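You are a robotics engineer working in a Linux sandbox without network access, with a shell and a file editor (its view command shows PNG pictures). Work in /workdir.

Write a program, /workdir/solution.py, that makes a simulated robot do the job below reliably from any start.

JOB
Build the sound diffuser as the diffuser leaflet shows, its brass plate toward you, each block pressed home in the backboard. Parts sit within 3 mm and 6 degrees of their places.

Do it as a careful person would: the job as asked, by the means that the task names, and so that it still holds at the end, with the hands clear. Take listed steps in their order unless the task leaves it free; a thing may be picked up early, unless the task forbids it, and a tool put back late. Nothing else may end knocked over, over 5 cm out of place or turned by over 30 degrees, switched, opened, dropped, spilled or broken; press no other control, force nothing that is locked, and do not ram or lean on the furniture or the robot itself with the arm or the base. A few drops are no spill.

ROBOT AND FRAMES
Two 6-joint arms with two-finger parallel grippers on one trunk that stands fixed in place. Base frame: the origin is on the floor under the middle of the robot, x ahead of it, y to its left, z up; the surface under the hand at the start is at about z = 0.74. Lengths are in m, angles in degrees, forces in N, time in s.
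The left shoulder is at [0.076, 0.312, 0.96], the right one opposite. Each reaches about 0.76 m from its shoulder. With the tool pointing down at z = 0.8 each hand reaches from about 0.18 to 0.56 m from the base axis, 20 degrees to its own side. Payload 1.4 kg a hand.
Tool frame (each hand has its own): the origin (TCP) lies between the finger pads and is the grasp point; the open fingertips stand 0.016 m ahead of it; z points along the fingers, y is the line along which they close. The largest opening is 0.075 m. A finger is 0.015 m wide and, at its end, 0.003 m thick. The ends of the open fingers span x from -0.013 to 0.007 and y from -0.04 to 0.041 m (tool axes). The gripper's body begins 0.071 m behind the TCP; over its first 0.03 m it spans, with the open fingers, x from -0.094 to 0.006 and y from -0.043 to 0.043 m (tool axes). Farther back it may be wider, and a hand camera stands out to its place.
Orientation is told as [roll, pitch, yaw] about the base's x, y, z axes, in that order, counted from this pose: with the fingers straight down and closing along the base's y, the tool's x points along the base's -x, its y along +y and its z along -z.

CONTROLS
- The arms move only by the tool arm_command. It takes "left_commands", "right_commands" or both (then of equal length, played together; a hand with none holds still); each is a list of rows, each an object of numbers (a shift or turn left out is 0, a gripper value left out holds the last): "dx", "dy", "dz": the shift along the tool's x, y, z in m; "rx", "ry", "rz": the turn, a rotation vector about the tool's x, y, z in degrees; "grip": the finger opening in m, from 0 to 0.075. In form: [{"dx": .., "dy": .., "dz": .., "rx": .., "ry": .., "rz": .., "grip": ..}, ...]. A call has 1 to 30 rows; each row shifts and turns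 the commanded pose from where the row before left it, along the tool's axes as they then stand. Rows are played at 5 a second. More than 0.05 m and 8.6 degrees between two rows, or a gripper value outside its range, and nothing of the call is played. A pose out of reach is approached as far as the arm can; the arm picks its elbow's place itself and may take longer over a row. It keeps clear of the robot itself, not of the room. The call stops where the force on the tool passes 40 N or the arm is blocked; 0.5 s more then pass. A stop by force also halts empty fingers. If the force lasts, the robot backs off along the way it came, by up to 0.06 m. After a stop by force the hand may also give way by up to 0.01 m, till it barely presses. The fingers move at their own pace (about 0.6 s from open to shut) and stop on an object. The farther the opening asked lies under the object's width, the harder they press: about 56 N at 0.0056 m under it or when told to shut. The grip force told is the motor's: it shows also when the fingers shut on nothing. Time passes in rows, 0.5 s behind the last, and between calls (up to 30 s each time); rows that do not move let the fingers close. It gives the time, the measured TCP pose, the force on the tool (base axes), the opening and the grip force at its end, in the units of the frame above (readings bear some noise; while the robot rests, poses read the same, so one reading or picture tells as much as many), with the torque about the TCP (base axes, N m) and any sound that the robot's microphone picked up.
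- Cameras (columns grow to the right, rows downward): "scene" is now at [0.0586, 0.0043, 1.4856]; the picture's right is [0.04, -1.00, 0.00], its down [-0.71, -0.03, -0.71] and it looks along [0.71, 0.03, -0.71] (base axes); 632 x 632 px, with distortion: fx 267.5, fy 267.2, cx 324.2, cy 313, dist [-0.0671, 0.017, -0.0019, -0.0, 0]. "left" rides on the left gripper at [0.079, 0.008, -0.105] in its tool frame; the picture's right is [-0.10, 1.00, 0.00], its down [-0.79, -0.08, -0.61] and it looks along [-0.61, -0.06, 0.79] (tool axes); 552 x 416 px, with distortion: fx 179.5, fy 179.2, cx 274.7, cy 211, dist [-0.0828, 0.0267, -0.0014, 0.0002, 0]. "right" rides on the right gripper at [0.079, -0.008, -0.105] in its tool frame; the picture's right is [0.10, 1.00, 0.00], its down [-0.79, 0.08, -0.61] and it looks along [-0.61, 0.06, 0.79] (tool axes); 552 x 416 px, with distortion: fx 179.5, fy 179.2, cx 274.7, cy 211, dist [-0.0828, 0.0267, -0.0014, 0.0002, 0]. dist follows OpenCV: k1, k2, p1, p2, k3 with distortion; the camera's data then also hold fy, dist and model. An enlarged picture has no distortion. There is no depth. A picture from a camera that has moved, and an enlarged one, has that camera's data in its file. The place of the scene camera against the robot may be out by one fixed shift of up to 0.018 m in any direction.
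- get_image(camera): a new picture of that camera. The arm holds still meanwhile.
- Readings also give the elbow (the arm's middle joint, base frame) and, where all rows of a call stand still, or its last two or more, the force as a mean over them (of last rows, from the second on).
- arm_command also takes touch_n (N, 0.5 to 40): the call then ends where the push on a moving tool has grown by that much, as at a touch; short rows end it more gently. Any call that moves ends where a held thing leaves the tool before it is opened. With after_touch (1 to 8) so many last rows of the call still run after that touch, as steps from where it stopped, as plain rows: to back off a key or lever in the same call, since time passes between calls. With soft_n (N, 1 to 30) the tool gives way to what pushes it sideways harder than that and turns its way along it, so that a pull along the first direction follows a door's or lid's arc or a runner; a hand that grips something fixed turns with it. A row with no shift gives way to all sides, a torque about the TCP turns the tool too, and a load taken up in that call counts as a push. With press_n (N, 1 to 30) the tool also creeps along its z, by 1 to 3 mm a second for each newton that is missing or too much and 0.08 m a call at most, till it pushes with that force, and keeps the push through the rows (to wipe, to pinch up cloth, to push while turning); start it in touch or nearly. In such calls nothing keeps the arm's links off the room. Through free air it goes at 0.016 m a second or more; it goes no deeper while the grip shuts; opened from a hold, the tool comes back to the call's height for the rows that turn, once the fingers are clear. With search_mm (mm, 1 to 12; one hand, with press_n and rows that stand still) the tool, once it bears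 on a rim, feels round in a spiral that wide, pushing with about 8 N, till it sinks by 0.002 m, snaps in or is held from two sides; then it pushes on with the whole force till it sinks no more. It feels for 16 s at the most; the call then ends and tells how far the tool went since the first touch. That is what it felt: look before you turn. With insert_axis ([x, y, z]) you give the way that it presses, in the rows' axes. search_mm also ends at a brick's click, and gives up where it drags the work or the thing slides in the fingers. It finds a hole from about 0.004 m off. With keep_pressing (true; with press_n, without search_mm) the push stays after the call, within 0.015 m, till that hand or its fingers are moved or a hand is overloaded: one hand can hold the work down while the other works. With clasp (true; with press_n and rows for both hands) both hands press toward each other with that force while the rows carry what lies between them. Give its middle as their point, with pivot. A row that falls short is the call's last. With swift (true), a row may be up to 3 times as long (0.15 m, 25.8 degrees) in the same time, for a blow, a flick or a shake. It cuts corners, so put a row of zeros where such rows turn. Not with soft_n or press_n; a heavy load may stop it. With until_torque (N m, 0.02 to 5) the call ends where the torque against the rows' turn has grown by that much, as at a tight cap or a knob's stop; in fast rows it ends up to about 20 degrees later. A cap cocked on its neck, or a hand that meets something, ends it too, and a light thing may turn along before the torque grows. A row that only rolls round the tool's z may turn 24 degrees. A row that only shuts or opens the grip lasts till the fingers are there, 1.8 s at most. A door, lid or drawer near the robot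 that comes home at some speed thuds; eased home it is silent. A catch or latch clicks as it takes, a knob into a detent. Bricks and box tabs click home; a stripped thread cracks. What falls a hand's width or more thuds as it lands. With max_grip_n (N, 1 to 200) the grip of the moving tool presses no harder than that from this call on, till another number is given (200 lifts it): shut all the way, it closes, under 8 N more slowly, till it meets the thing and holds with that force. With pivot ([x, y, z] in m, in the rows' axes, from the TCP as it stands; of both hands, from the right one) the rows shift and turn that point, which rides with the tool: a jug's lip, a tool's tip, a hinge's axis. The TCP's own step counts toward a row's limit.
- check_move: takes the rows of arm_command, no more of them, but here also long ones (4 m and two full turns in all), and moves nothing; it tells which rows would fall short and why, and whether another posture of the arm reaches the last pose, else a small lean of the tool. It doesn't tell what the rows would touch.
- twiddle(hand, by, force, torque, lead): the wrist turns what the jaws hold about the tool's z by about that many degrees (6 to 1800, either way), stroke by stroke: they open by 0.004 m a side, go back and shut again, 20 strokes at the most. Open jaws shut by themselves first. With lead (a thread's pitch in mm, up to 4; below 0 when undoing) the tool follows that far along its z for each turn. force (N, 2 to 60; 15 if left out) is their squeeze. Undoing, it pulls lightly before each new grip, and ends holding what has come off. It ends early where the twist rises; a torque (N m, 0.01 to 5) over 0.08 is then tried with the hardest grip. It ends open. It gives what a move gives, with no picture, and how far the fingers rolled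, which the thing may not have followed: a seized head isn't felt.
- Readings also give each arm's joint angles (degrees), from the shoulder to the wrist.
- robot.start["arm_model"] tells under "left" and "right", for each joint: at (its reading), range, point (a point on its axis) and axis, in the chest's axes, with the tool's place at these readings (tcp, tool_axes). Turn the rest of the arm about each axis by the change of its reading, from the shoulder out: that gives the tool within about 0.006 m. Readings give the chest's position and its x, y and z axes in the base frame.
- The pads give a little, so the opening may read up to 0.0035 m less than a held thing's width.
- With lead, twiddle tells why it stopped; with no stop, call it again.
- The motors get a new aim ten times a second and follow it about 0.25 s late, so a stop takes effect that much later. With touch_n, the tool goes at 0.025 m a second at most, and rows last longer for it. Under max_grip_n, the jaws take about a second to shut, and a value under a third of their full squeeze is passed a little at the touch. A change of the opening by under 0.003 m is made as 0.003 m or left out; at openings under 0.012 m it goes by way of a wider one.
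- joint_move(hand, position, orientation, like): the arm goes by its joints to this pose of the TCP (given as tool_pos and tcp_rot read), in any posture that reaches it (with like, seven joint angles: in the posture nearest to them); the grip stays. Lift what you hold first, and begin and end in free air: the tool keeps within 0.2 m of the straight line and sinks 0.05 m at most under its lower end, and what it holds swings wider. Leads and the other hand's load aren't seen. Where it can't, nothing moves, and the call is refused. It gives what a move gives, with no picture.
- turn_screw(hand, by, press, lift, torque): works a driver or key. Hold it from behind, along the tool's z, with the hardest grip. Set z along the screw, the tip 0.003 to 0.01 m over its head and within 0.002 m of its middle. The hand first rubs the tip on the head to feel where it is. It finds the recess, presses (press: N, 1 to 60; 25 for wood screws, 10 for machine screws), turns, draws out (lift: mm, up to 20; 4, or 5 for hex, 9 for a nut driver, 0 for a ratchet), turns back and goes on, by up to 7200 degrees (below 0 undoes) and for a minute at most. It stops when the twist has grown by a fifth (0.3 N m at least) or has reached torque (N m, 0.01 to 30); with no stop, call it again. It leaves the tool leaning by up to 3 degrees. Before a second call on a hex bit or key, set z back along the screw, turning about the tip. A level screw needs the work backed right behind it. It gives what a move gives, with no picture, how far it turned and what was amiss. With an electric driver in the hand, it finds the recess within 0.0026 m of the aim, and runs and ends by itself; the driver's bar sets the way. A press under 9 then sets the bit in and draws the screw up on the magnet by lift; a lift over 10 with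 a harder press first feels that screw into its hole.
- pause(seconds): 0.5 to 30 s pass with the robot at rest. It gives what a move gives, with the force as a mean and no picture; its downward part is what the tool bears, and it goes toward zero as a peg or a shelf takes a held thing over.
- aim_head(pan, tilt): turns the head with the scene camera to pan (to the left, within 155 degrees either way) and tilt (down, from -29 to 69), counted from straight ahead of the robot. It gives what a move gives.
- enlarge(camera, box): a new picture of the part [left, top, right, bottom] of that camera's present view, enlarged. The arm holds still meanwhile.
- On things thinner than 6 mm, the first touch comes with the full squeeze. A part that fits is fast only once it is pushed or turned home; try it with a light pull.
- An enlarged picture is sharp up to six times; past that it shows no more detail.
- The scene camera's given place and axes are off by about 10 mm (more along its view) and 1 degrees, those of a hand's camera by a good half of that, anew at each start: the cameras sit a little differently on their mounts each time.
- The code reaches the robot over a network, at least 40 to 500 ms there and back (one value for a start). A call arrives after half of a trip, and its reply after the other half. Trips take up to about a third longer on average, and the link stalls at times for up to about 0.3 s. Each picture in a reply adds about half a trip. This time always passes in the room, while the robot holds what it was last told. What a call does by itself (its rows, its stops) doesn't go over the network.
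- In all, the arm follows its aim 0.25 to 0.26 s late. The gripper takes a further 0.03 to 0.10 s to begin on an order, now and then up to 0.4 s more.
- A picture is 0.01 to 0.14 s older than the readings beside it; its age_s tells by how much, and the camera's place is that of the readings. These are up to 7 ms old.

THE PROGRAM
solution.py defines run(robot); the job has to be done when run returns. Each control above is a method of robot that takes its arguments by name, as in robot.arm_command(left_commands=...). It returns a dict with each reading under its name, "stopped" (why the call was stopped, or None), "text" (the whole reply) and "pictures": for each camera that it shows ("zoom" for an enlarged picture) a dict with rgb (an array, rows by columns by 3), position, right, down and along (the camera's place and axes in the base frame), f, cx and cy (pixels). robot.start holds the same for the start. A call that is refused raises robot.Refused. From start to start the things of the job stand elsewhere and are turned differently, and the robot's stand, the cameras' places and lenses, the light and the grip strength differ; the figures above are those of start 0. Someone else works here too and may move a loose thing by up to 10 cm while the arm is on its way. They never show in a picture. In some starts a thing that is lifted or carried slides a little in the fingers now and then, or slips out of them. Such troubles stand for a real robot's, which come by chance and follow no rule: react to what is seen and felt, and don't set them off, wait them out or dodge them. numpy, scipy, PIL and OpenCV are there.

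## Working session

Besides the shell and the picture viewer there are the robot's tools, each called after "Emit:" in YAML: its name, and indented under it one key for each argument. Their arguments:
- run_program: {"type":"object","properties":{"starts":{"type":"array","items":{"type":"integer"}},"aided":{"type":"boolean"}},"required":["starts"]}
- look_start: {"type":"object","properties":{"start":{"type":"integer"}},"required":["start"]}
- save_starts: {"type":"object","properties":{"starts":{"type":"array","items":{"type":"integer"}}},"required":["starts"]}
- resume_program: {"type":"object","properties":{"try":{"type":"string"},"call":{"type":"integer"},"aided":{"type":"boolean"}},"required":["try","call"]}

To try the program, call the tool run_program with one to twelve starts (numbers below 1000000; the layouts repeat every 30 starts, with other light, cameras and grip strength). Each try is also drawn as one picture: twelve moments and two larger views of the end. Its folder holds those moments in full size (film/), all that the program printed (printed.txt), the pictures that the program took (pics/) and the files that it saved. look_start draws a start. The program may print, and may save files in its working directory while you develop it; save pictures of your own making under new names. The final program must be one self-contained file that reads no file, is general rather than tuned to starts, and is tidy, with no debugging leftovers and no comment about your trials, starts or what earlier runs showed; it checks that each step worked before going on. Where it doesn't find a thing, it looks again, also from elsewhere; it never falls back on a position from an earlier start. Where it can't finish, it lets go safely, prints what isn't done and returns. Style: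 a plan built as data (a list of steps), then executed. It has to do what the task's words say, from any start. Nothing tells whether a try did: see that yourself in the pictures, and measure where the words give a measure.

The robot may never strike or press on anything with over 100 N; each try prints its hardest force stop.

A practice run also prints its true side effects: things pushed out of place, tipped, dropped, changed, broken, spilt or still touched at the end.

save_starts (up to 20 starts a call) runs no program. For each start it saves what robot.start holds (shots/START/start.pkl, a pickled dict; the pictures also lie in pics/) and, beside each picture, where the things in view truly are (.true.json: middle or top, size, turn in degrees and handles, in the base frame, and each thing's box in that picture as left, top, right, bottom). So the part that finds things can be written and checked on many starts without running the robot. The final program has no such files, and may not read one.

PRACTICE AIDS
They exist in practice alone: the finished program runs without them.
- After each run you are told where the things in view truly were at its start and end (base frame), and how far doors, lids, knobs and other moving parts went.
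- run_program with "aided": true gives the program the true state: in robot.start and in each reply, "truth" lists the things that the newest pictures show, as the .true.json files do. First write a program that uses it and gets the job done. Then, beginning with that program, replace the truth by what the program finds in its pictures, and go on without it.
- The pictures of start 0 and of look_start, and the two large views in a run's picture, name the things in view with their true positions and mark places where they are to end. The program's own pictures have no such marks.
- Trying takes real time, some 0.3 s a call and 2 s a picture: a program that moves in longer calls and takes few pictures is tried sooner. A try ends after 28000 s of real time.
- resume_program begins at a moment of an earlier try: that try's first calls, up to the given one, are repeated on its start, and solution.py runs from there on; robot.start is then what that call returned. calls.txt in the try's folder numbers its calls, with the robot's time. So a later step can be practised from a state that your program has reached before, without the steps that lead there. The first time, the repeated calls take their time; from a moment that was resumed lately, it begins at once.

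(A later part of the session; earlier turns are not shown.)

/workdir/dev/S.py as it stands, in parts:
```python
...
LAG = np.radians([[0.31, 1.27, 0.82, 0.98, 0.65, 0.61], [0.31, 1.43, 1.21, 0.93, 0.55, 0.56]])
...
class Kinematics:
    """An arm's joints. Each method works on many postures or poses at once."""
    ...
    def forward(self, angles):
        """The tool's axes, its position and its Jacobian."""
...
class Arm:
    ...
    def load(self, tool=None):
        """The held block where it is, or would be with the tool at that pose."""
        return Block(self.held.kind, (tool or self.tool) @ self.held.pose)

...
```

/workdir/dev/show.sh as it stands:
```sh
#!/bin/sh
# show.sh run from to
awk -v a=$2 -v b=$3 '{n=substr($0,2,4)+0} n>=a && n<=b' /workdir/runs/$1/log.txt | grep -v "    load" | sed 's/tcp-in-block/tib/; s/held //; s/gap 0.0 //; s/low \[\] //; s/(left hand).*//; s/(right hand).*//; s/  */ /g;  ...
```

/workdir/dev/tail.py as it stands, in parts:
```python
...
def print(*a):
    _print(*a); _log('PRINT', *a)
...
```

```bash
cd /workdir; n=$(grep -n "choose ('short', (2, 4))" runs/020_start0/log.txt | head -1 | sed 's/.*\[ *\([0-9]*\) .*\] choose.*/\1/'); dev/show.sh 020_start0 $n $((n+28)) 200; echo; dev/show.sh 020_start4 17 75 200
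```

```text
[112 156.3] grip 0.052 0.0522 0.0 F [-2.2 1.3 0.8]
[112 156.3] choose ('short', (2, 4)) 0.1s right [445.3 -212.7 762. ] yaw -1 tilt 20 depth 2
[112 156.3] pick
[113 158.3] move left 1 to [469.8 50. 897. ] miss [3.3 -0.8 -1. ] F [-0.1 0. -1.2] gap 0.0522 
[114 161.7] move left 5 to [300. 400. 1000.] miss [6.3 2.7 3. ] F [0.9 0.1 -1.3] gap 0.0522 
[115 164.1] move right 3 to [440.3 -212.6 897. ] miss [1.6 -2.1 -6.9] F [-2.9 -1. -0.6] gap 0.0518 
[116 164.1] look right 0.2s sup 0.90 n 430 err [-7.5 1.5 0.6] [-0.4 1.1 -2.6] 
[117 166.2] move right 1 to [440.2 -212.3 813. ] miss [-1.9 -4.8 -8.1] F [1.1 0.8 0.9] gap 0.0518 
[118 166.2] look right 0.2s sup 0.90 n 316 err [-6.7 1.2 0.5] [-0.2 1.3 -2.6] 
[119 167.9] move right 1 to [440.8 -212.4 786. ] miss [-1.6 -2.8 -6.3] F [1. 0.5 1.1] gap 0.0518 
[120 169.2] move right 1 to [440.8 -212.4 785. ] miss [-1.3 -2.6 -5.2] F [1.7 0.7 0.1] gap 0.0518 
[121 170.2] move right 1 to [440.8 -212.4 785. ] miss [-1.3 -2.5 -5.1] F [2.7 -0.3 -0.5] gap 0.0518 
[122 171.2] move right 1 to [440.8 -212.4 785. ] miss [-1.3 -2.4 -5.1] F [1.4 0.8 -1. ] gap 0.0518 
[123 172.7] grip 0.0 0.039 56.0 F [1.6 0.7 -0.1]
[123 172.7] lower
[124 173.6] move right 1 to [439.8 -214.6 817. ] miss [7. 0.8 -2.4] F [0.1 0.6 -0.9] gap 0.039 off [-19.7 -95.3 24.7] rot [0.3 -1.2 0.9] tib [-6. -2.2 18. ]
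[125 175.4] move right 2 to [467.4 -118.5 840.7] miss [0.7 -1.4 -6.1] F [-2.4 -1.4 -1.2] gap 0.039 off [0.6 -1.5 44.6] rot [-0.1 0.5 -0.1] tib [-6. -2.2 18. ]
[126 175.4] look right 0.3s sup 0.87 n 372 err [-5.6 -0. 0.2] [-0.7 1. -2.7] off [1.8 -5.2 45.6] rot [-0.2 1.4 -0.1] tib [-6. -0.1 16.3]
[126 175.4] PRINT Seat the short block of row 3, column 5: the short block has slid too far in the fingers
[126 175.4] regroup
[127 176.6] grip 0.0522 0.0522 0.0 F [-0.4 -0.4 -1. ]
[128 177.3] move right 1 to [469.6 -121.4 839.6] miss [0.9 -0.8 -3.2] F [-0.5 -0.7 -0.1] gap 0.039 off [2.7 -6. 47.9] rot [-0.2 1.4 -0.3] tib [-6. -0.1 16.3]
[129 181.5] move right 4 to [300. -400. 1000.] miss [-0.6 -3.1 -1.1] F [0.2 0.1 -1.6] gap 0.039 off [-165. -288. 211.1] rot [-0.4 -4.2 0. ] tib [-6. -0.1 16.3]
[130 181.5] survey 0.8s board [515.5 -32.2 772. ] -0.3 [('t', 445, -289, -5), ('m', 525, -213, -3), ('m', 448, 149, 7), ('m', 604, -212, -8), ('t', 525, -289, -8), ('e', 505, -364, 5), ('t', 510, 301,
[130 181.5] lower
[131 186.6] move right 4 to [467. -116. 839.] miss [0.2 -1.1 -6.5] F [-2.3 -1.1 -0.9] gap 0.039 off [-0. -1.1 44.2] rot [-0. 0.8 0. ] tib [-6. -0.1 16.3]
[132 186.6] look right 0.3s sup 0.87 n 373 err [-6.1 0.2 0. ] [-0.7 1. -2.6] off [-0.8 -0.9 44.2] rot [0.1 0.9 0.1] tib [-5.7 0.1 16.1]
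[132 186.6] PRINT Seat the short block of row 3, column 5: the short block has slid too far in the fingers
[132 186.6] regroup
[133 187.7] grip 0.0522 0.0522 0.1 F [0. -0.4 -0.6]
[134 188.4] move right 1 to [466.7 -116.9 839.1] miss [1.6 -0.5 -2.4] F [-0.6 -0.1 -0.9] gap 0.039 off [0.8 -1.4 48.5] rot [0.1 0.9 -0.1] tib [-5.7 0.1 16.1]
[135 192.8] move right 4 to [300. -400. 1000.] miss [0.1 -2.8 -0.9] F [-0.7 1. -1.4] gap 0.039 off [-164.4 -288. 211.4] rot [-0.2 -4. -0.1] tib [-5.7 0.1 16.1]
[136 192.8] survey 0.9s board [515.5 -32.3 772. ] -0.3 [('t', 445, -289, -5), ('m', 525, -213, -3), ('m', 448, 149, 7), ('m', 603, -212, -8), ('t', 525, -289, -8), ('e', 505, -364, 5), ('t', 604, -288
[136 192.8] lower
[137 197.9] move right 4 to [467.3 -115.9 838.8] miss [0.4 -1.3 -7.5] F [-1.9 -1.5 -1.7] gap 0.039 off [0.2 -1.3 43.1] rot [-0.1 0.7 0. ] tib [-5.7 0.1 16.1]
[138 197.9] look right 0.3s sup 0.87 n 372 err [-5.9 0.3 0.3] [-0.7 1. -2.6] off [0.1 -1.2 43.2] rot [-0.1 0.7 0.1] tib [-5.7 0.1 16.1]
[138 197.9] PRINT Seat the short block of row 3, column 5: the short block has slid too far in the fingers
[138 197.9] regroup
[139 199.0] grip 0.0522 0.0522 0.0 F [0.1 -0.4 -0.5]
[140 200.0] move right 1 to [467.7 -117. 839.1] miss [4. 0.2 -0.8] F [-0.3 0.3 -0.3] gap 0.039 off [4.2 -1. 50.1] rot [0.1 0.4 -0.5] tib [-5.7 0.1 16.1]

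[17 23.7] move right 2 to [371. -202.6 927. ] miss [2.3 0.9 -1.1] F [-2.9 -0.8 -1. ] gap 0.075 
[18 23.7] look right 0.6s sup 0.91 n 347 err [0.9 -0.8 1.6] [-0.1 0.3 4.8] 
[19 27.1] move right 3 to [300. -400. 1000.] miss [-1.6 -1.1 2.7] F [1.1 0.9 -2.2] gap 0.075 
[19 27.1] choose ('short', (0, 1)) 0.2s left [608.2 149.8 762. ] yaw -1 tilt 35 depth 2
[19 27.1] pick
[20 30.8] move left 5 to [603.2 149.8 897. ] miss [1.1 0.1 1. ] F [-3.5 1.4 0.5] gap 0.052 
[21 30.8] look left 0.8s sup 0.81 n 233 err [-1.2 14.7 -18.5] [2.7 7. -2.4] low [('extra tall block', 43, 0.36)] 
[22 33.7] move left 1 to [604.1 149.6 813. ] miss [0.4 0.8 -0.6] F [0.4 0.4 0.7] gap 0.052 
[23 33.7] look left 0.3s sup 0.89 n 267 err [-2. 14.5 -19.1] [3.4 6.4 -1.3] 
[24 36.0] move left 1 to [604.1 149. 786. ] miss [0.4 0.4 -0.1] F [-0.3 0.1 1.5] gap 0.052 
[25 37.6] grip 0.0 0.039 55.0 F [-0.8 -0.1 1.7]
[25 37.6] lower
[26 39.8] move left 1 to [604.7 149.6 848.8] miss [0.7 -0.1 2.2] F [-0.7 0.9 -1.8] gap 0.0387 off [50. 95.7 55.2] rot [-0.2 -0.3 -4.9] tib [-4.5 0.7 23.9]
[27 42.4] move left 2 to [557.5 10.7 827.9] miss [-0.4 -2. 1.9] F [-2. 1.9 -0.5] gap 0.0387 off [-0.6 -2.1 33.9] rot [-0.3 0.2 -0.6] tib [-4.5 0.7 23.9]
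[28 42.4] LOAD 0.84 tib change [-0.2 -0.6 6.7] [0.1 -0.6 -0.1]
[28 42.4] look left 0.3s sup 0.95 n 248 err [1.7 20.2 -19.6] [5.2 5.3 -1.4] off [4.2 5.1 25.8] rot [1.7 -1.7 -0.5] tib [-4.7 0.1 30.5]
[29 44.6] move left 1 to [556. 10.1 819.5] miss [2.1 2.2 1.7] F [0.6 -0.7 0.7] gap 0.0387 off [0.9 2.2 18.7] rot [0.2 -0.2 0.3] tib [-4.7 0.1 30.5]
[30 44.6] look left 0.3s sup 0.96 n 258 err [-0. 18.7 -18.8] [5.3 5.2 -1.6] off [-0.8 0.7 19.1] rot [0. 0.9 0.2] tib [-5.3 0. 30.8]
[31 46.8] move left 1 to [555.4 10. 806.8] miss [-0.2 -1.3 1.5] F [0.7 -0.4 0.9] gap 0.0387 off [-1.5 -1.4 5.5] rot [-0.3 -0. -0.3] tib [-5.3 0. 30.8]
[32 46.8] look left 0.3s sup 0.96 n 253 err [1.4 20.8 -19.4] [5.2 5.3 -1.3] off [0.3 0.5 4.6] rot [-0.6 -0.1 -0. ] tib [-5.5 -0. 31.1]
[32 46.8] press
[33 50.5] !! arm_command [] stopped in row 9 
[33 50.5] push 1 [2. -1.1 -19. ] F [-1.4 0.4 6.1] T [1.1 0.8 0.2] off [-0.7 0.5 -0.7] rot [-0.9 -0. -0.1] tib [-5.5 -0. 31.1]
[34 54.2] !! arm_command ['heard: snap'] stopped in row 12 
[34 54.2] push 1 [2.5 -1.4 -24. ] F [-2.7 2.3 6.8] T [0.7 -1. 0.3] off [-1.6 -1.4 -2.8] rot [-1.2 -0.1 -0.3] tib [-5.5 -0. 31.1]
[35 55.1] push 1 [0. 0. 0.] F [-3.2 2.3 3.2] T [-0.5 -1.9 -0.3] off [-0.4 -1.4 -1.1] rot [-1.2 -0.4 -0.2] tib [-5.5 -0. 31.1]
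[36 56.2] grip 0.052 0.0517 0.0 F [-1.4 1. 0.9]
[36 56.2] choose ('short', (1, 3)) 0.2s left [528.9 148.4 762. ] yaw 2 tilt 40 depth 2
[36 56.2] pick
[37 58.4] move left 1 to [555. 7.9 897. ] miss [3.2 -2.2 -11.9] F [0.1 0. -0.9] gap 0.0517 
[38 60.4] move left 2 to [523.9 148.3 897. ] miss [-1.4 -1.5 -14.1] F [2.5 -1.3 0.5] gap 0.0517 
[39 60.4] look left 0.3s sup 0.92 n 386 err [-2.6 11.2 -21.3] [4. 6.3 -1.6] 
[40 63.2] move left 1 to [523.2 147.2 813. ] miss [-6.2 -3. -16.1] F [0.1 0.3 1.1] gap 0.0517 
[41 63.2] look left 0.3s sup 0.89 n 340 err [-2.5 11.9 -18.7] [3.7 6.1 -1.6] 
[42 65.5] move left 1 to [523.2 147.2 786. ] miss [-6.5 -1.3 -15.8] F [-0.2 -0.5 0.3] gap 0.0517 
[43 67.5] move left 1 to [523.2 147.2 785. ] miss [-4.7 -1.5 -11.8] F [-0.2 -0.2 -0.3] gap 0.0517 
[44 68.7] move left 1 to [523.2 147.2 785. ] miss [-4.4 -0.6 -11.6] F [1. -0.7 -0.4] gap 0.0517 
[45 69.8] move left 1 to [523.2 147.2 785. ] miss [-5.4 0.2 -12.8] F [1.4 -0.6 -0.5] gap 0.0517 
[46 71.5] grip 0.0 0.0391 55.2 F [0.9 -0.7 -0. ]
[46 71.5] lower
[47 72.9] move left 1 to [517.9 147.7 834.9] miss [3.4 -1.3 -8.1] F [-0.5 -1. -1. ] gap 0.0391 off [13.7 94.5 44.4] rot [-0.1 -0.1 1.1] tib [-10.3 0.7 10.4]
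[48 76.3] move left 4 to [511. -74.1 814.4] miss [-7.4 -2. -12.9] F [-2.4 3.4 -0.2] gap 0.0391 off [-7.8 -2. 18.8] rot [0.2 1.9 -0.6] tib [-10.3 0.7 10.4]
[49 76.3] LOAD 0.88 tib change [-4. -0.3 1.3] [0.1 22.4 -0. ]
[49 76.3] look left 0.3s sup 0.81 n 387 err [6.7 24.8 -20.2] [6.4 5. -1.5] off [-3.1 4.6 11.9] rot [1.6 23.9 -0.2] tib [-14.3 0.3 11.7]
[49 76.3] PRINT Seat the short block of row 2, column 4: the short block has slid too far in the fingers
[49 76.3] regroup
[50 77.9] grip 0.075 0.075 0.0 F [-0. 0.3 -0.1]
[51 79.2] move left 1 to [509.8 -70.1 819.5] miss [-0.2 1. -6.4] F [-0.1 1.5 -1.2] gap 0.0391 off [-3.4 5.9 24.6] rot [2.2 24.3 0.1] tib [-14.3 0.3 11.7]
[52 85.4] move left 6 to [300. 400. 1000.] miss [3.9 0.7 -7.7] F [-1.1 -1.5 -1.9] gap 0.0391 off [-164.2 352.2 202.2] rot [0.3 38.4 -0.5] tib [-14.3 0.3 11.7]
[53 85.4] survey 1.1s board [520.6 -32.4 772. ] 0.9 [('t', 456, -290, -4), ('s', 454, -215, 0), ('s', 447, 223, -1), ('e', 528, 224, 5), ('m', 449, 148, 9), ('m', 612, -210, -6), ('e', 517, -364, 7), 
[53 85.4] lower
[54 93.1] move left 6 to [507. -74.3 815.7] miss [-4. -3.4 -9.7] F [-1.5 2.5 0.7] gap 0.0391 off [-4.4 -3.6 21.9] rot [-0.6 1.7 -0.4] tib [-14.3 0.3 11.7]
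[55 93.1] PRINT Seat the short block of row 2, column 4: the left hand's picture does not show the things where they were
[55 93.1] regroup
[56 95.2] grip 0.075 0.075 0.0 F [0.1 0.1 -0. ]
[57 96.2] move left 1 to [503. -77.7 810.7] miss [-1.5 2.4 -5.9] F [-0.6 -0.2 -1.3] gap 0.0391 off [-6. -1. 20.5] rot [0.4 2.3 -0.5] tib [-14.3 0.3 11.7]
[58 102.6] move left 6 to [300. 400. 1000.] miss [4.4 0.9 -7.7] F [-0.9 -0.5 -1.3] gap 0.0391 off [-163.7 352.1 202.2] rot [0. 38.4 -0.5] tib [-14.3 0.3 11.7]
[59 102.6] survey 1.2s board [520.6 -32.4 772. ] 0.9 [('s', 447, 224, -1), ('t', 456, -290, -4), ('s', 454, -215, 0), ('e', 528, 224, 5), ('m', 612, -210, -6), ('m', 449, 148, 8), ('e', 517, -364, 7),
[59 102.6] lower
[60 110.5] move left 6 to [507. -74.2 815.7] miss [-7.3 0.8 -12.7] F [-1. 2.1 1.7] gap 0.0391 off [-7.7 0.8 18.8] rot [0.1 2. -0.6] tib [-14.3 0.3 11.7]
[61 110.5] look left 0.9s sup 0.50 n 349 err [13.5 22. -24.8] [9.6 5.1 -1.6] low [('backboard', 290, 0.49), ('medium block', 17, 0.47)] off [-2.7 -1.1 12.1] rot [3.6 2. -0.7] tib [-12.6 0.2 13.9]
[62 113.2] move left 1 to [506.5 -76.2 812.3] miss [-2.2 3.9 -14.5] F [0.2 -0.5 0. ] gap 0.0391 off [-5.1 3.3 11.3] rot [5.5 3.2 -0.5] tib [-12.6 0.2 13.9]
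[63 114.8] move left 1 to [507.3 -74.3 802.9] miss [-2.1 1.8 -6.9] F [0.7 0.1 0.6] gap 0.0391 off [-3.6 2. 9.9] rot [0.4 1. 0.4] tib [-12.6 0.2 13.9]
[64 114.8] look left 0.3s sup 0.85 n 111 err [12. 20. -28.3] [7.9 4.4 -0.9] off [-6.2 -0.1 6.4] rot [-1.1 -0.1 1.2] tib [-11.2 0.1 14.2]
[64 114.8] press
[65 119.3] !! arm_command [] stopped in row 13 
[65 119.3] push 1 [1.7 -1.5 -19. ] F [0.5 1.4 4.6] T [1.4 0.7 0.2] off [-9.7 -1.6 -4.1] rot [-1.7 1.7 -0.6] tib [-11.2 0.1 14.2]
[66 123.4] !! arm_command [] stopped in row 14 
[66 123.4] push 1 [2.2 -1.9 -24. ] F [-0.4 1.2 4.3] T [1.2 0.3 0.2] off [-10.2 -1.5 -4.8] rot [-2.3 1.9 -1.7] tib [-11.2 0.1 14.2]
[67 127.3] !! arm_command [] stopped in row 16 
[67 127.3] push 1 [2.7 -2.2 -29. ] F [3.6 -0.5 5.2] T [2.2 1.1 0. ] off [-15.2 0.1 -11.8] rot [-3.3 3. -2.9] tib [-11.2 0.1 14.2]
[68 128.3] push 1 [0. 0. 0.] F [-0.9 3. 2.4] T [0.2 -0.7 0.1] off [-10.7 -2.1 -1.4] rot [-4.2 1.7 -2.4] tib [-11.2 0.1 14.2]
[69 129.5] grip 0.052 0.052 0.0 F [-1. 2.4 2.9]
[69 129.5] PRINT Seat the short block of row 2, column 4: the short block did not snap home
[69 129.5] regroup
[70 130.4] grip 0.052 0.052 0.4 F [-0.8 2. 2.6]
[71 131.4] grip 0.075 0.075 0.0 F [0.2 0.4 -0.3]
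[72 133.4] move left 1 to [497. -80.5 897. ] miss [-1.5 -6.1 -9.7] F [-0.1 0.3 -0.4] gap 0.052 
[73 137.7] move left 6 to [300. 400. 1000.] miss [10.4 -1.6 -14. ] F [-0.4 -0.8 -0.9] gap 0.052 
[74 137.7] ODD short block [0.513, -0.076, 0.784] yaw -91.0 tilt 16
[74 137.7] survey 1.0s board [517.3 -31.4 772. ] 0.3 [('s', 454, -215, 0), ('t', 456, -290, -4), ('s', 447, 224, -1), ('m', 534, -213, -2), ('e', 528, 224, 5), ('m', 612, -210, -7), ('m', 449, 148, 9)
[74 137.7] choose ('short', (1, 3)) 0.1s right [453.7 -214.7 762. ] yaw 0 tilt 20 depth 2
[74 137.7] pick
[75 141.8] move right 3 to [448.7 -214.7 897. ] miss [1.6 -1.9 -10.7] F [-2.3 -0.5 -0.4] gap 0.052 
```

```bash
cd /workdir/dev; cat > a5.py <<'EOF'
import pickle,numpy as np,S,re,sys
np.set_printoptions(precision=1,suppress=True,linewidth=200)
for s in sys.argv[1:]:
    M=pickle.load(open(f'../runs/020_start{s}/moves.pkl','rb')); st=pickle.load(open(f'../shots/{s}/start.pkl','rb'))
    stops=[int(l[1:5]) for l in open(f'../runs/020_start{s}/log.txt') if '!!' in l and 'stopped' in l]
    print('start',s,'stops',stops)
    cuts=[0]+stops+[9999]
    for h in ('left','right'):
        K=S.Kinematics(st['arm_model'][h],np.array(st['chest position']))
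        for a,b in zip(cuts,cuts[1:]):
            R=[]
            for m in M:
                if m['hand']==h and a<m['n']<=b and m.get('free',True) and m['count']==1:
                    mv=m['after']-m['before']; ok=np.abs(mv)>np.radians(.1)
                    r=m['after']+np.where(mv>0,S.LAG[0],-S.LAG[1])-m['aimed']; R.append(np.where(ok,r,np.nan)); q=m['after']
            if len(R)>2:
                r=np.nan_to_num(np.nanmedian(R,axis=0)); J=K.forward(q[None])[2][0]
                print('  ',h,a,b,len(R),'true aim - my aim',np.degrees(r),'cart',(J@r)[:3]*1e3,np.degrees((J@r)[3:]))
EOF
python3 a5.py 0 4 5 9 2>/dev/null; grep -h "blocked" ../runs/020_start0/calls.txt | head -3; head -5 ../runs/020_start0/calls.txt | cut -c1-200
```

```text
start 0 stops [44, 87]
   left 0 44 11 true aim - my aim [-0.1 -0.1  0.1  0.3 -0.2 -0.1] cart [-0.6  1.2  0.3] [ 0.1  0.3 -0.1]
   left 44 87 22 true aim - my aim [-0.1  0.4  0.3  0.6 -0.7  0.1] cart [-3.5  2.6 -8.2] [ 0.6  1.3 -0.3]
   left 87 9999 11 true aim - my aim [-0.2  1.3 -0.6  0.5 -0.5 -0.6] cart [-0.4  1.5 -8.2] [ 0.5  1.2 -0.5]
   right 87 9999 13 true aim - my aim [-0.9  0.9 -0.3 -0.1  0.   0.3] cart [ 3.  -5.9 -5.1] [-0.1  0.4 -1.1]
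start 4 stops [33, 34, 65, 66, 67, 104]
   left 0 33 6 true aim - my aim [-0.1 -0.   0.   0.2  0.2  0.2] cart [-0.   1.2 -0.1] [0.1 0.  0.3]
   left 34 65 11 true aim - my aim [-0.   1.6 -0.2  0.3 -0.6  0.4] cart [ -2.6   0.7 -15.1] [ 0.7  1.3 -0.3]
   right 67 104 7 true aim - my aim [-0.4  1.4  0.  -0.4 -0.  -0. ] cart [ -0.5  -3.8 -11.5] [-0.4  0.9 -0.3]
start 5 stops [53, 375]
   left 0 53 11 true aim - my aim [ 0.  -0.   0.3 -0.1 -0.   0.1] cart [-0.8  0.6 -1.4] [0.1 0.1 0.1]
   left 53 375 65 true aim - my aim [ 0.   1.1 -0.2  0.7 -0.3 -0.1] cart [ -2.6   1.  -11. ] [ 0.9  1.3 -0.3]
   left 375 9999 15 true aim - my aim [-0.   1.  -0.1  0.7 -0.7 -0.3] cart [ -3.5   0.7 -10.2] [ 0.7  1.6 -0.6]
   right 53 375 64 true aim - my aim [-0.2  0.9 -0.4  0.  -0.   0.3] cart [ 1.6 -0.9 -4.9] [-0.1  0.5 -0.4]
   right 375 9999 22 true aim - my aim [-1.   1.5 -0.3  0.  -0.   0.4] cart [  2.9  -7.7 -11. ] [-0.3  1.1 -1.3]
start 9 stops [40, 67]
   left 0 40 9 true aim - my aim [ 0.  -0.   0.1  0.1  0.2  0.1] cart [-0.4  0.6 -0.3] [0.1 0.  0.1]
   left 40 67 12 true aim - my aim [-0.1  0.5  0.1  0.6 -0.5 -0.1] cart [-3.3  2.5 -7. ] [ 0.6  1.2 -0.3]
   left 67 9999 9 true aim - my aim [-0.1  0.8 -0.1  0.2 -0.  -0.3] cart [-0.5  1.4 -6. ] [ 0.6  0.7 -0.2]
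   right 67 9999 12 true aim - my aim [-0.7  0.8  0.1 -0.6  0.2  0.3] cart [ 2.5 -5.1 -6. ] [-0.2  0.2 -1. ]
1 1.7 s arm_command
2 3.4 s arm_command
3 4.5 s aim_head
4 4.6 s get_image
5 4.7 s enlarge
```

```bash
cd /workdir; for s in 4 18 19 13; do echo == $s; n=$(grep "left the tool" runs/020_start$s/log.txt | head -1 | cut -c2-5 | tr -d ' '); dev/show.sh 020_start$s $((n-3)) $((n)) 170 | grep -v survey; done; echo; grep -h "LOAD" runs/020_start{0,4,5,7,9,13,14,15,16,17,18,19}/log.txt -H | sed 's/runs.020_start//; s/.log.txt//; s/tib change//; s/  */ /g' | tr '\n' ';' | cut -c1-3000
```

```text
== 4
[101 196.2] move right 5 to [510.1 -72.7 817.7] miss [2.8 -7.5 7.3] F [-4.4 -3.6 4.6] gap 0.0391 off [2.8 -7.8 39.3] rot [-0.5 -0.4 -0.6] tib [-7.6 -0.1 13.7]
[102 196.2] look right 0.3s sup 0.85 n 394 err [1.6 -4.3 -0.4] [-1.4 0.6 4.3] off [2.6 -7.2 39.2] rot [-0.4 -0.4 -0.8] tib [-7.7 -0. 13.8]
[102 196.2] PRINT Seat the short block of row 2, column 4: the short block has slid too far in the fingers
[102 196.2] regroup
[103 197.8] grip 0.052 0.052 0.0 F [-0.2 -0.6 -0.3]
[104 200.6] !! arm_command [] stopped in row 10 
[104 200.6] PRINT Seat the short block of row 2, column 4: the right arm was stopped in row 10 
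== 18
[330 450.3] look right 0.3s sup 0.84 n 418 err [-7.2 -14.8 -1.6] [-1.8 0.7 3. ] low [('short block', 11, 0.44)] off [10.4 6.3 38.3] rot [1.9 -2.7 -0.1] tib [-1.3 0.1 28.3
[331 452.2] move right 1 to [464.6 44.1 817.3] miss [10.4 5.7 21.3] F [1.4 1.5 10.2] gap 0.039 off [10.5 6.5 38.4] rot [1.9 -2.7 -0.2] tib [-1.3 0.1 28.3]
[331 452.2] PRINT Seat the short block of row 3, column 1: the short block did not go into its socket
[331 452.2] regroup
[332 453.2] grip 0.0522 0.0522 0.1 F [0.1 0.3 -0. ]
[333 457.5] !! arm_command ['heard: thud'] stopped in row 17 
[333 457.5] PRINT Seat the short block of row 3, column 1: the right arm was stopped in row 17 
== 19
[110 161.0] look right 0.3s sup 0.89 n 373 err [-13.6 -14.5 5.4] [-1. -3.3 4.2] off [-1.6 1. 43.5] rot [-0.2 -0.3 -0.3] tib [-4.8 0. 11.9]
[110 161.0] PRINT Seat the short block of row 3, column 5: the short block has slid too far in the fingers
[110 161.0] regroup
[111 162.3] grip 0.052 0.052 0.1 F [-0.5 -0.8 -0.8]
[112 163.1] move right 1 to [459.8 -136.8 834.6] miss [2.6 0.8 -1. ] F [-0.3 -0.3 -1.4] gap 0.0392 off [1. 1.8 49.6] rot [-0.2 -0.3 -0.5] tib [-4.8 0. 11.9]
[113 166.1] !! arm_command ['heard: thud'] stopped in row 11 
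[113 166.1] PRINT Seat the short block of row 3, column 5: the right arm was stopped in row 11 
[113 166.1] regroup
== 13
[40 46.3] move right 1 to [490.3 -364. 853. ] miss [-0.2 -0.1 -0.5] F [-0.3 -1.1 0.4] gap 0.0522 
[41 47.8] grip 0.0 0.0394 60.0 F [-0.4 -0.8 2.1]
[42 48.8] move right 1 to [490.7 -364.3 866.4] miss [-1.8 0.5 -5.1] F [0. 0.3 -2.3] gap 0.0394 off [-12.5 -245.9 -1.1] rot [0.1 0.5 6.9] tib [-4.6 -0.3 90.4]
[43 50.3] !! arm_command [] stopped in row 3 
[43 50.3] PRINT drop trouble the right arm was stopped in row 3 

4:[ 28 42.4] LOAD 0.84 [-0.2 -0.6 6.7] [ 0.1 -0.6 -0.1];4:[ 49 76.3] LOAD 0.88 [-4. -0.3 1.3] [ 0.1 22.4 -0. ];5:[ 362 563.4] LOAD 0.79 [-2.7 -0.1 1.7] [-0.1 4.8 -0.3];5:[ 364 565.6] LOAD 0.71 [ 2.6 0.1 -1.7] [-0.1 -4.5 0.1];7:[ 44 72.5] LOAD 0.89 [ 3.6 -0.2 -1.8] [ 0. -11.5 -0. ];7:[ 49 79.0] LOAD 0.85 [ 1.4 0. -1.4] [ 0.1 -5.3 -0.1];7:[ 52 87.4] LOAD 0.91 [-1.8 0.1 1.8] [0. 6.7 0. ];7:[ 55 92.2] LOAD 0.85 [-1.8 0. 1.5] [-0. 6.1 0.1];18:[ 76 129.6] LOAD 0.96 [ 2.1 3.5 -2.8] [-0. 0.1 -0.3];18:[ 156 238.6] LOAD 0.91 [1.9 0. 4.5] [ 0. -4.3 0.1];19:[ 177 253.4] LOAD 0.97 [-1.2 -0.6 9. ] [ 0. -1.5 0. ];19:[ 204 285.6] LOAD 0.96 [-0.7 -0.1 1.8] [-0.1 4.1 0.1];19:[ 235 330.9] LOAD 0.58 [ 3.7 0.2 -5.7] [ 0.6 6.9 -0.4];19:[ 237 332.8] LOAD 0.95 [10.8 1.4 -8.2] [ 0.2 -6.2 -0.3];
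```

```bash
cd /workdir; n=$(grep "did not close" runs/020_start17/log.txt | head -1 | cut -c2-5 | tr -d ' '); dev/show.sh 020_start17 $((n-8)) $((n+4)) 190 | grep -v survey; echo; grep -n "ODD\|PRINT" runs/020_start19/log.txt | cut -c1-140 | head -20; grep  "ODD\|PRINT" runs/020_start15/log.txt | cut -c1-140 | head -4;  grep  "ODD\|PRINT" runs/020_start18/log.txt | cut -c1-140 | head -8
```

```text
[114 194.8] move right 2 to [599.2 -188.9 897. ] miss [0.7 -9.3 2.7] F [-4. -0.5 -0.8] gap 0.0521 
[115 194.8] look right 0.2s sup 0.94 n 164 err [-13.3 29.2 9.8] [1.6 -4.9 1.1] 
[116 197.7] move right 1 to [598.6 -189.1 830. ] miss [0.3 -6.2 -1. ] F [0. 0.2 1. ] gap 0.0521 
[117 197.7] look right 0.2s sup 0.93 n 257 err [-11.4 26.8 10.4] [1.5 -5.3 1.1] 
[118 200.2] move right 1 to [598.4 -188.8 803. ] miss [17.4 2.7 18.7] F [-0.1 1.2 2.7] gap 0.0521 
[119 201.7] move right 1 to [598.4 -188.8 802. ] miss [15.1 6.3 16.9] F [0.8 0.8 4.3] gap 0.0523 
[120 203.2] move right 1 to [598.4 -188.8 802. ] miss [15.2 5.9 16.6] F [1.2 1.5 3.3] gap 0.0523 
[121 204.4] move right 1 to [598.4 -188.8 802. ] miss [15.3 5.8 16.4] F [-0.2 2.1 3.6] gap 0.0523 
[122 205.9] grip 0.0 0.0 28.3 F [0.5 1. 3.4]
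[122 205.9] PRINT Seat the medium block of row 1, column 4: the fingers did not close on the medium block
[122 205.9] regroup
[123 207.0] grip 0.0521 0.0521 0.0 F [0.4 -0.3 -0.1]
[124 208.5] grip 0.052 0.0519 0.0 F [-0.3 -1.2 2.9]
[125 210.6] move right 1 to [602.7 -208.5 897. ] miss [4.6 1.3 0. ] F [-0.9 -0.2 0.1] gap 0.0519 
[126 213.9] move right 4 to [300. -400. 1000.] miss [-4.3 -0.8 1.4] F [2.3 -0.5 -0.6] gap 0.0519 

113:[  98  137.8] PRINT Seat the short block of row 3, column 5: the short block has slid too far in the fingers
122:[ 104  149.3] PRINT Seat the short block of row 3, column 5: the short block has slid too far in the fingers
131:[ 110  161.0] PRINT Seat the short block of row 3, column 5: the short block has slid too far in the fingers
136:[ 113  166.1] PRINT Seat the short block of row 3, column 5: the right arm was stopped in row 11 (right hand): the held thing left the t
141:[ 117  169.8] ODD short block [0.397, -0.225, 0.758] yaw 163.0 tilt 0
142:[ 117  169.8] ODD tall block [0.471, -0.299, 0.795] yaw -120.0 tilt 17
199:[ 161  231.4] ODD medium block [0.455, 0.141, 0.784] yaw -82.0 tilt 11
200:[ 161  231.4] PRINT Seat the medium block of row 2, column 1: the medium block is not where it was
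206:[ 166  237.7] ODD medium block [0.449, 0.143, 0.781] yaw -73.0 tilt 0
258:[ 209  292.7] PRINT Seat the medium block of row 2, column 1: the medium block did not snap home
270:[ 218  307.0] PRINT Seat the medium block of row 2, column 1: the medium block is not where it was
329:[ 267  378.4] PRINT Seat the medium block of row 3, column 3: the tall block is not where it was
341:[ 276  390.1] PRINT Seat the medium block of row 3, column 3: the tall block is not where it was
353:[ 285  402.1] PRINT Seat the medium block of row 3, column 3: the tall block is not where it was
365:[ 294  413.8] PRINT Seat the medium block of row 3, column 3: the tall block is not where it was
377:[ 303  425.7] PRINT Seat the medium block of row 3, column 3: the tall block is not where it was
389:[ 312  437.7] PRINT Seat the medium block of row 3, column 3: the tall block is not where it was
401:[ 321  449.6] PRINT Seat the medium block of row 3, column 3: the tall block is not where it was
413:[ 330  461.5] PRINT Seat the medium block of row 3, column 3: the tall block is not where it was
[  22   28.0] ODD short block [0.661, 0.105, 0.768] yaw -91.0 tilt 0
[  22   28.0] PRINT Seat the short block of row 1, column 2: the short block is not where it was
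[  27   34.8] ODD short block [0.665, 0.102, 0.768] yaw -91.0 tilt 0
[ 106  136.3] PRINT Seat the short block of row 3, column 5: the short block has slid too far in the fingers
[  41   67.5] PRINT Seat the short block of row 2, column 4: the extra tall block is not where it was
[  62  105.2] ODD diffuser backboard [0.517, -0.034, 0.761] -90.0
[ 106  169.8] PRINT Seat the short block of row 3, column 1: the short block did not snap home
[ 151  224.5] PRINT Seat the short block of row 3, column 1: the short block did not go into its socket
[ 187  270.0] PRINT Seat the short block of row 3, column 1: the short block did not go into its socket
[ 223  316.2] PRINT Seat the short block of row 3, column 1: the short block did not go into its socket
[ 259  361.4] PRINT Seat the short block of row 3, column 1: the short block did not go into its socket
[ 290  401.1] ODD diffuser backboard [0.518, -0.031, 0.761] -90.0
```

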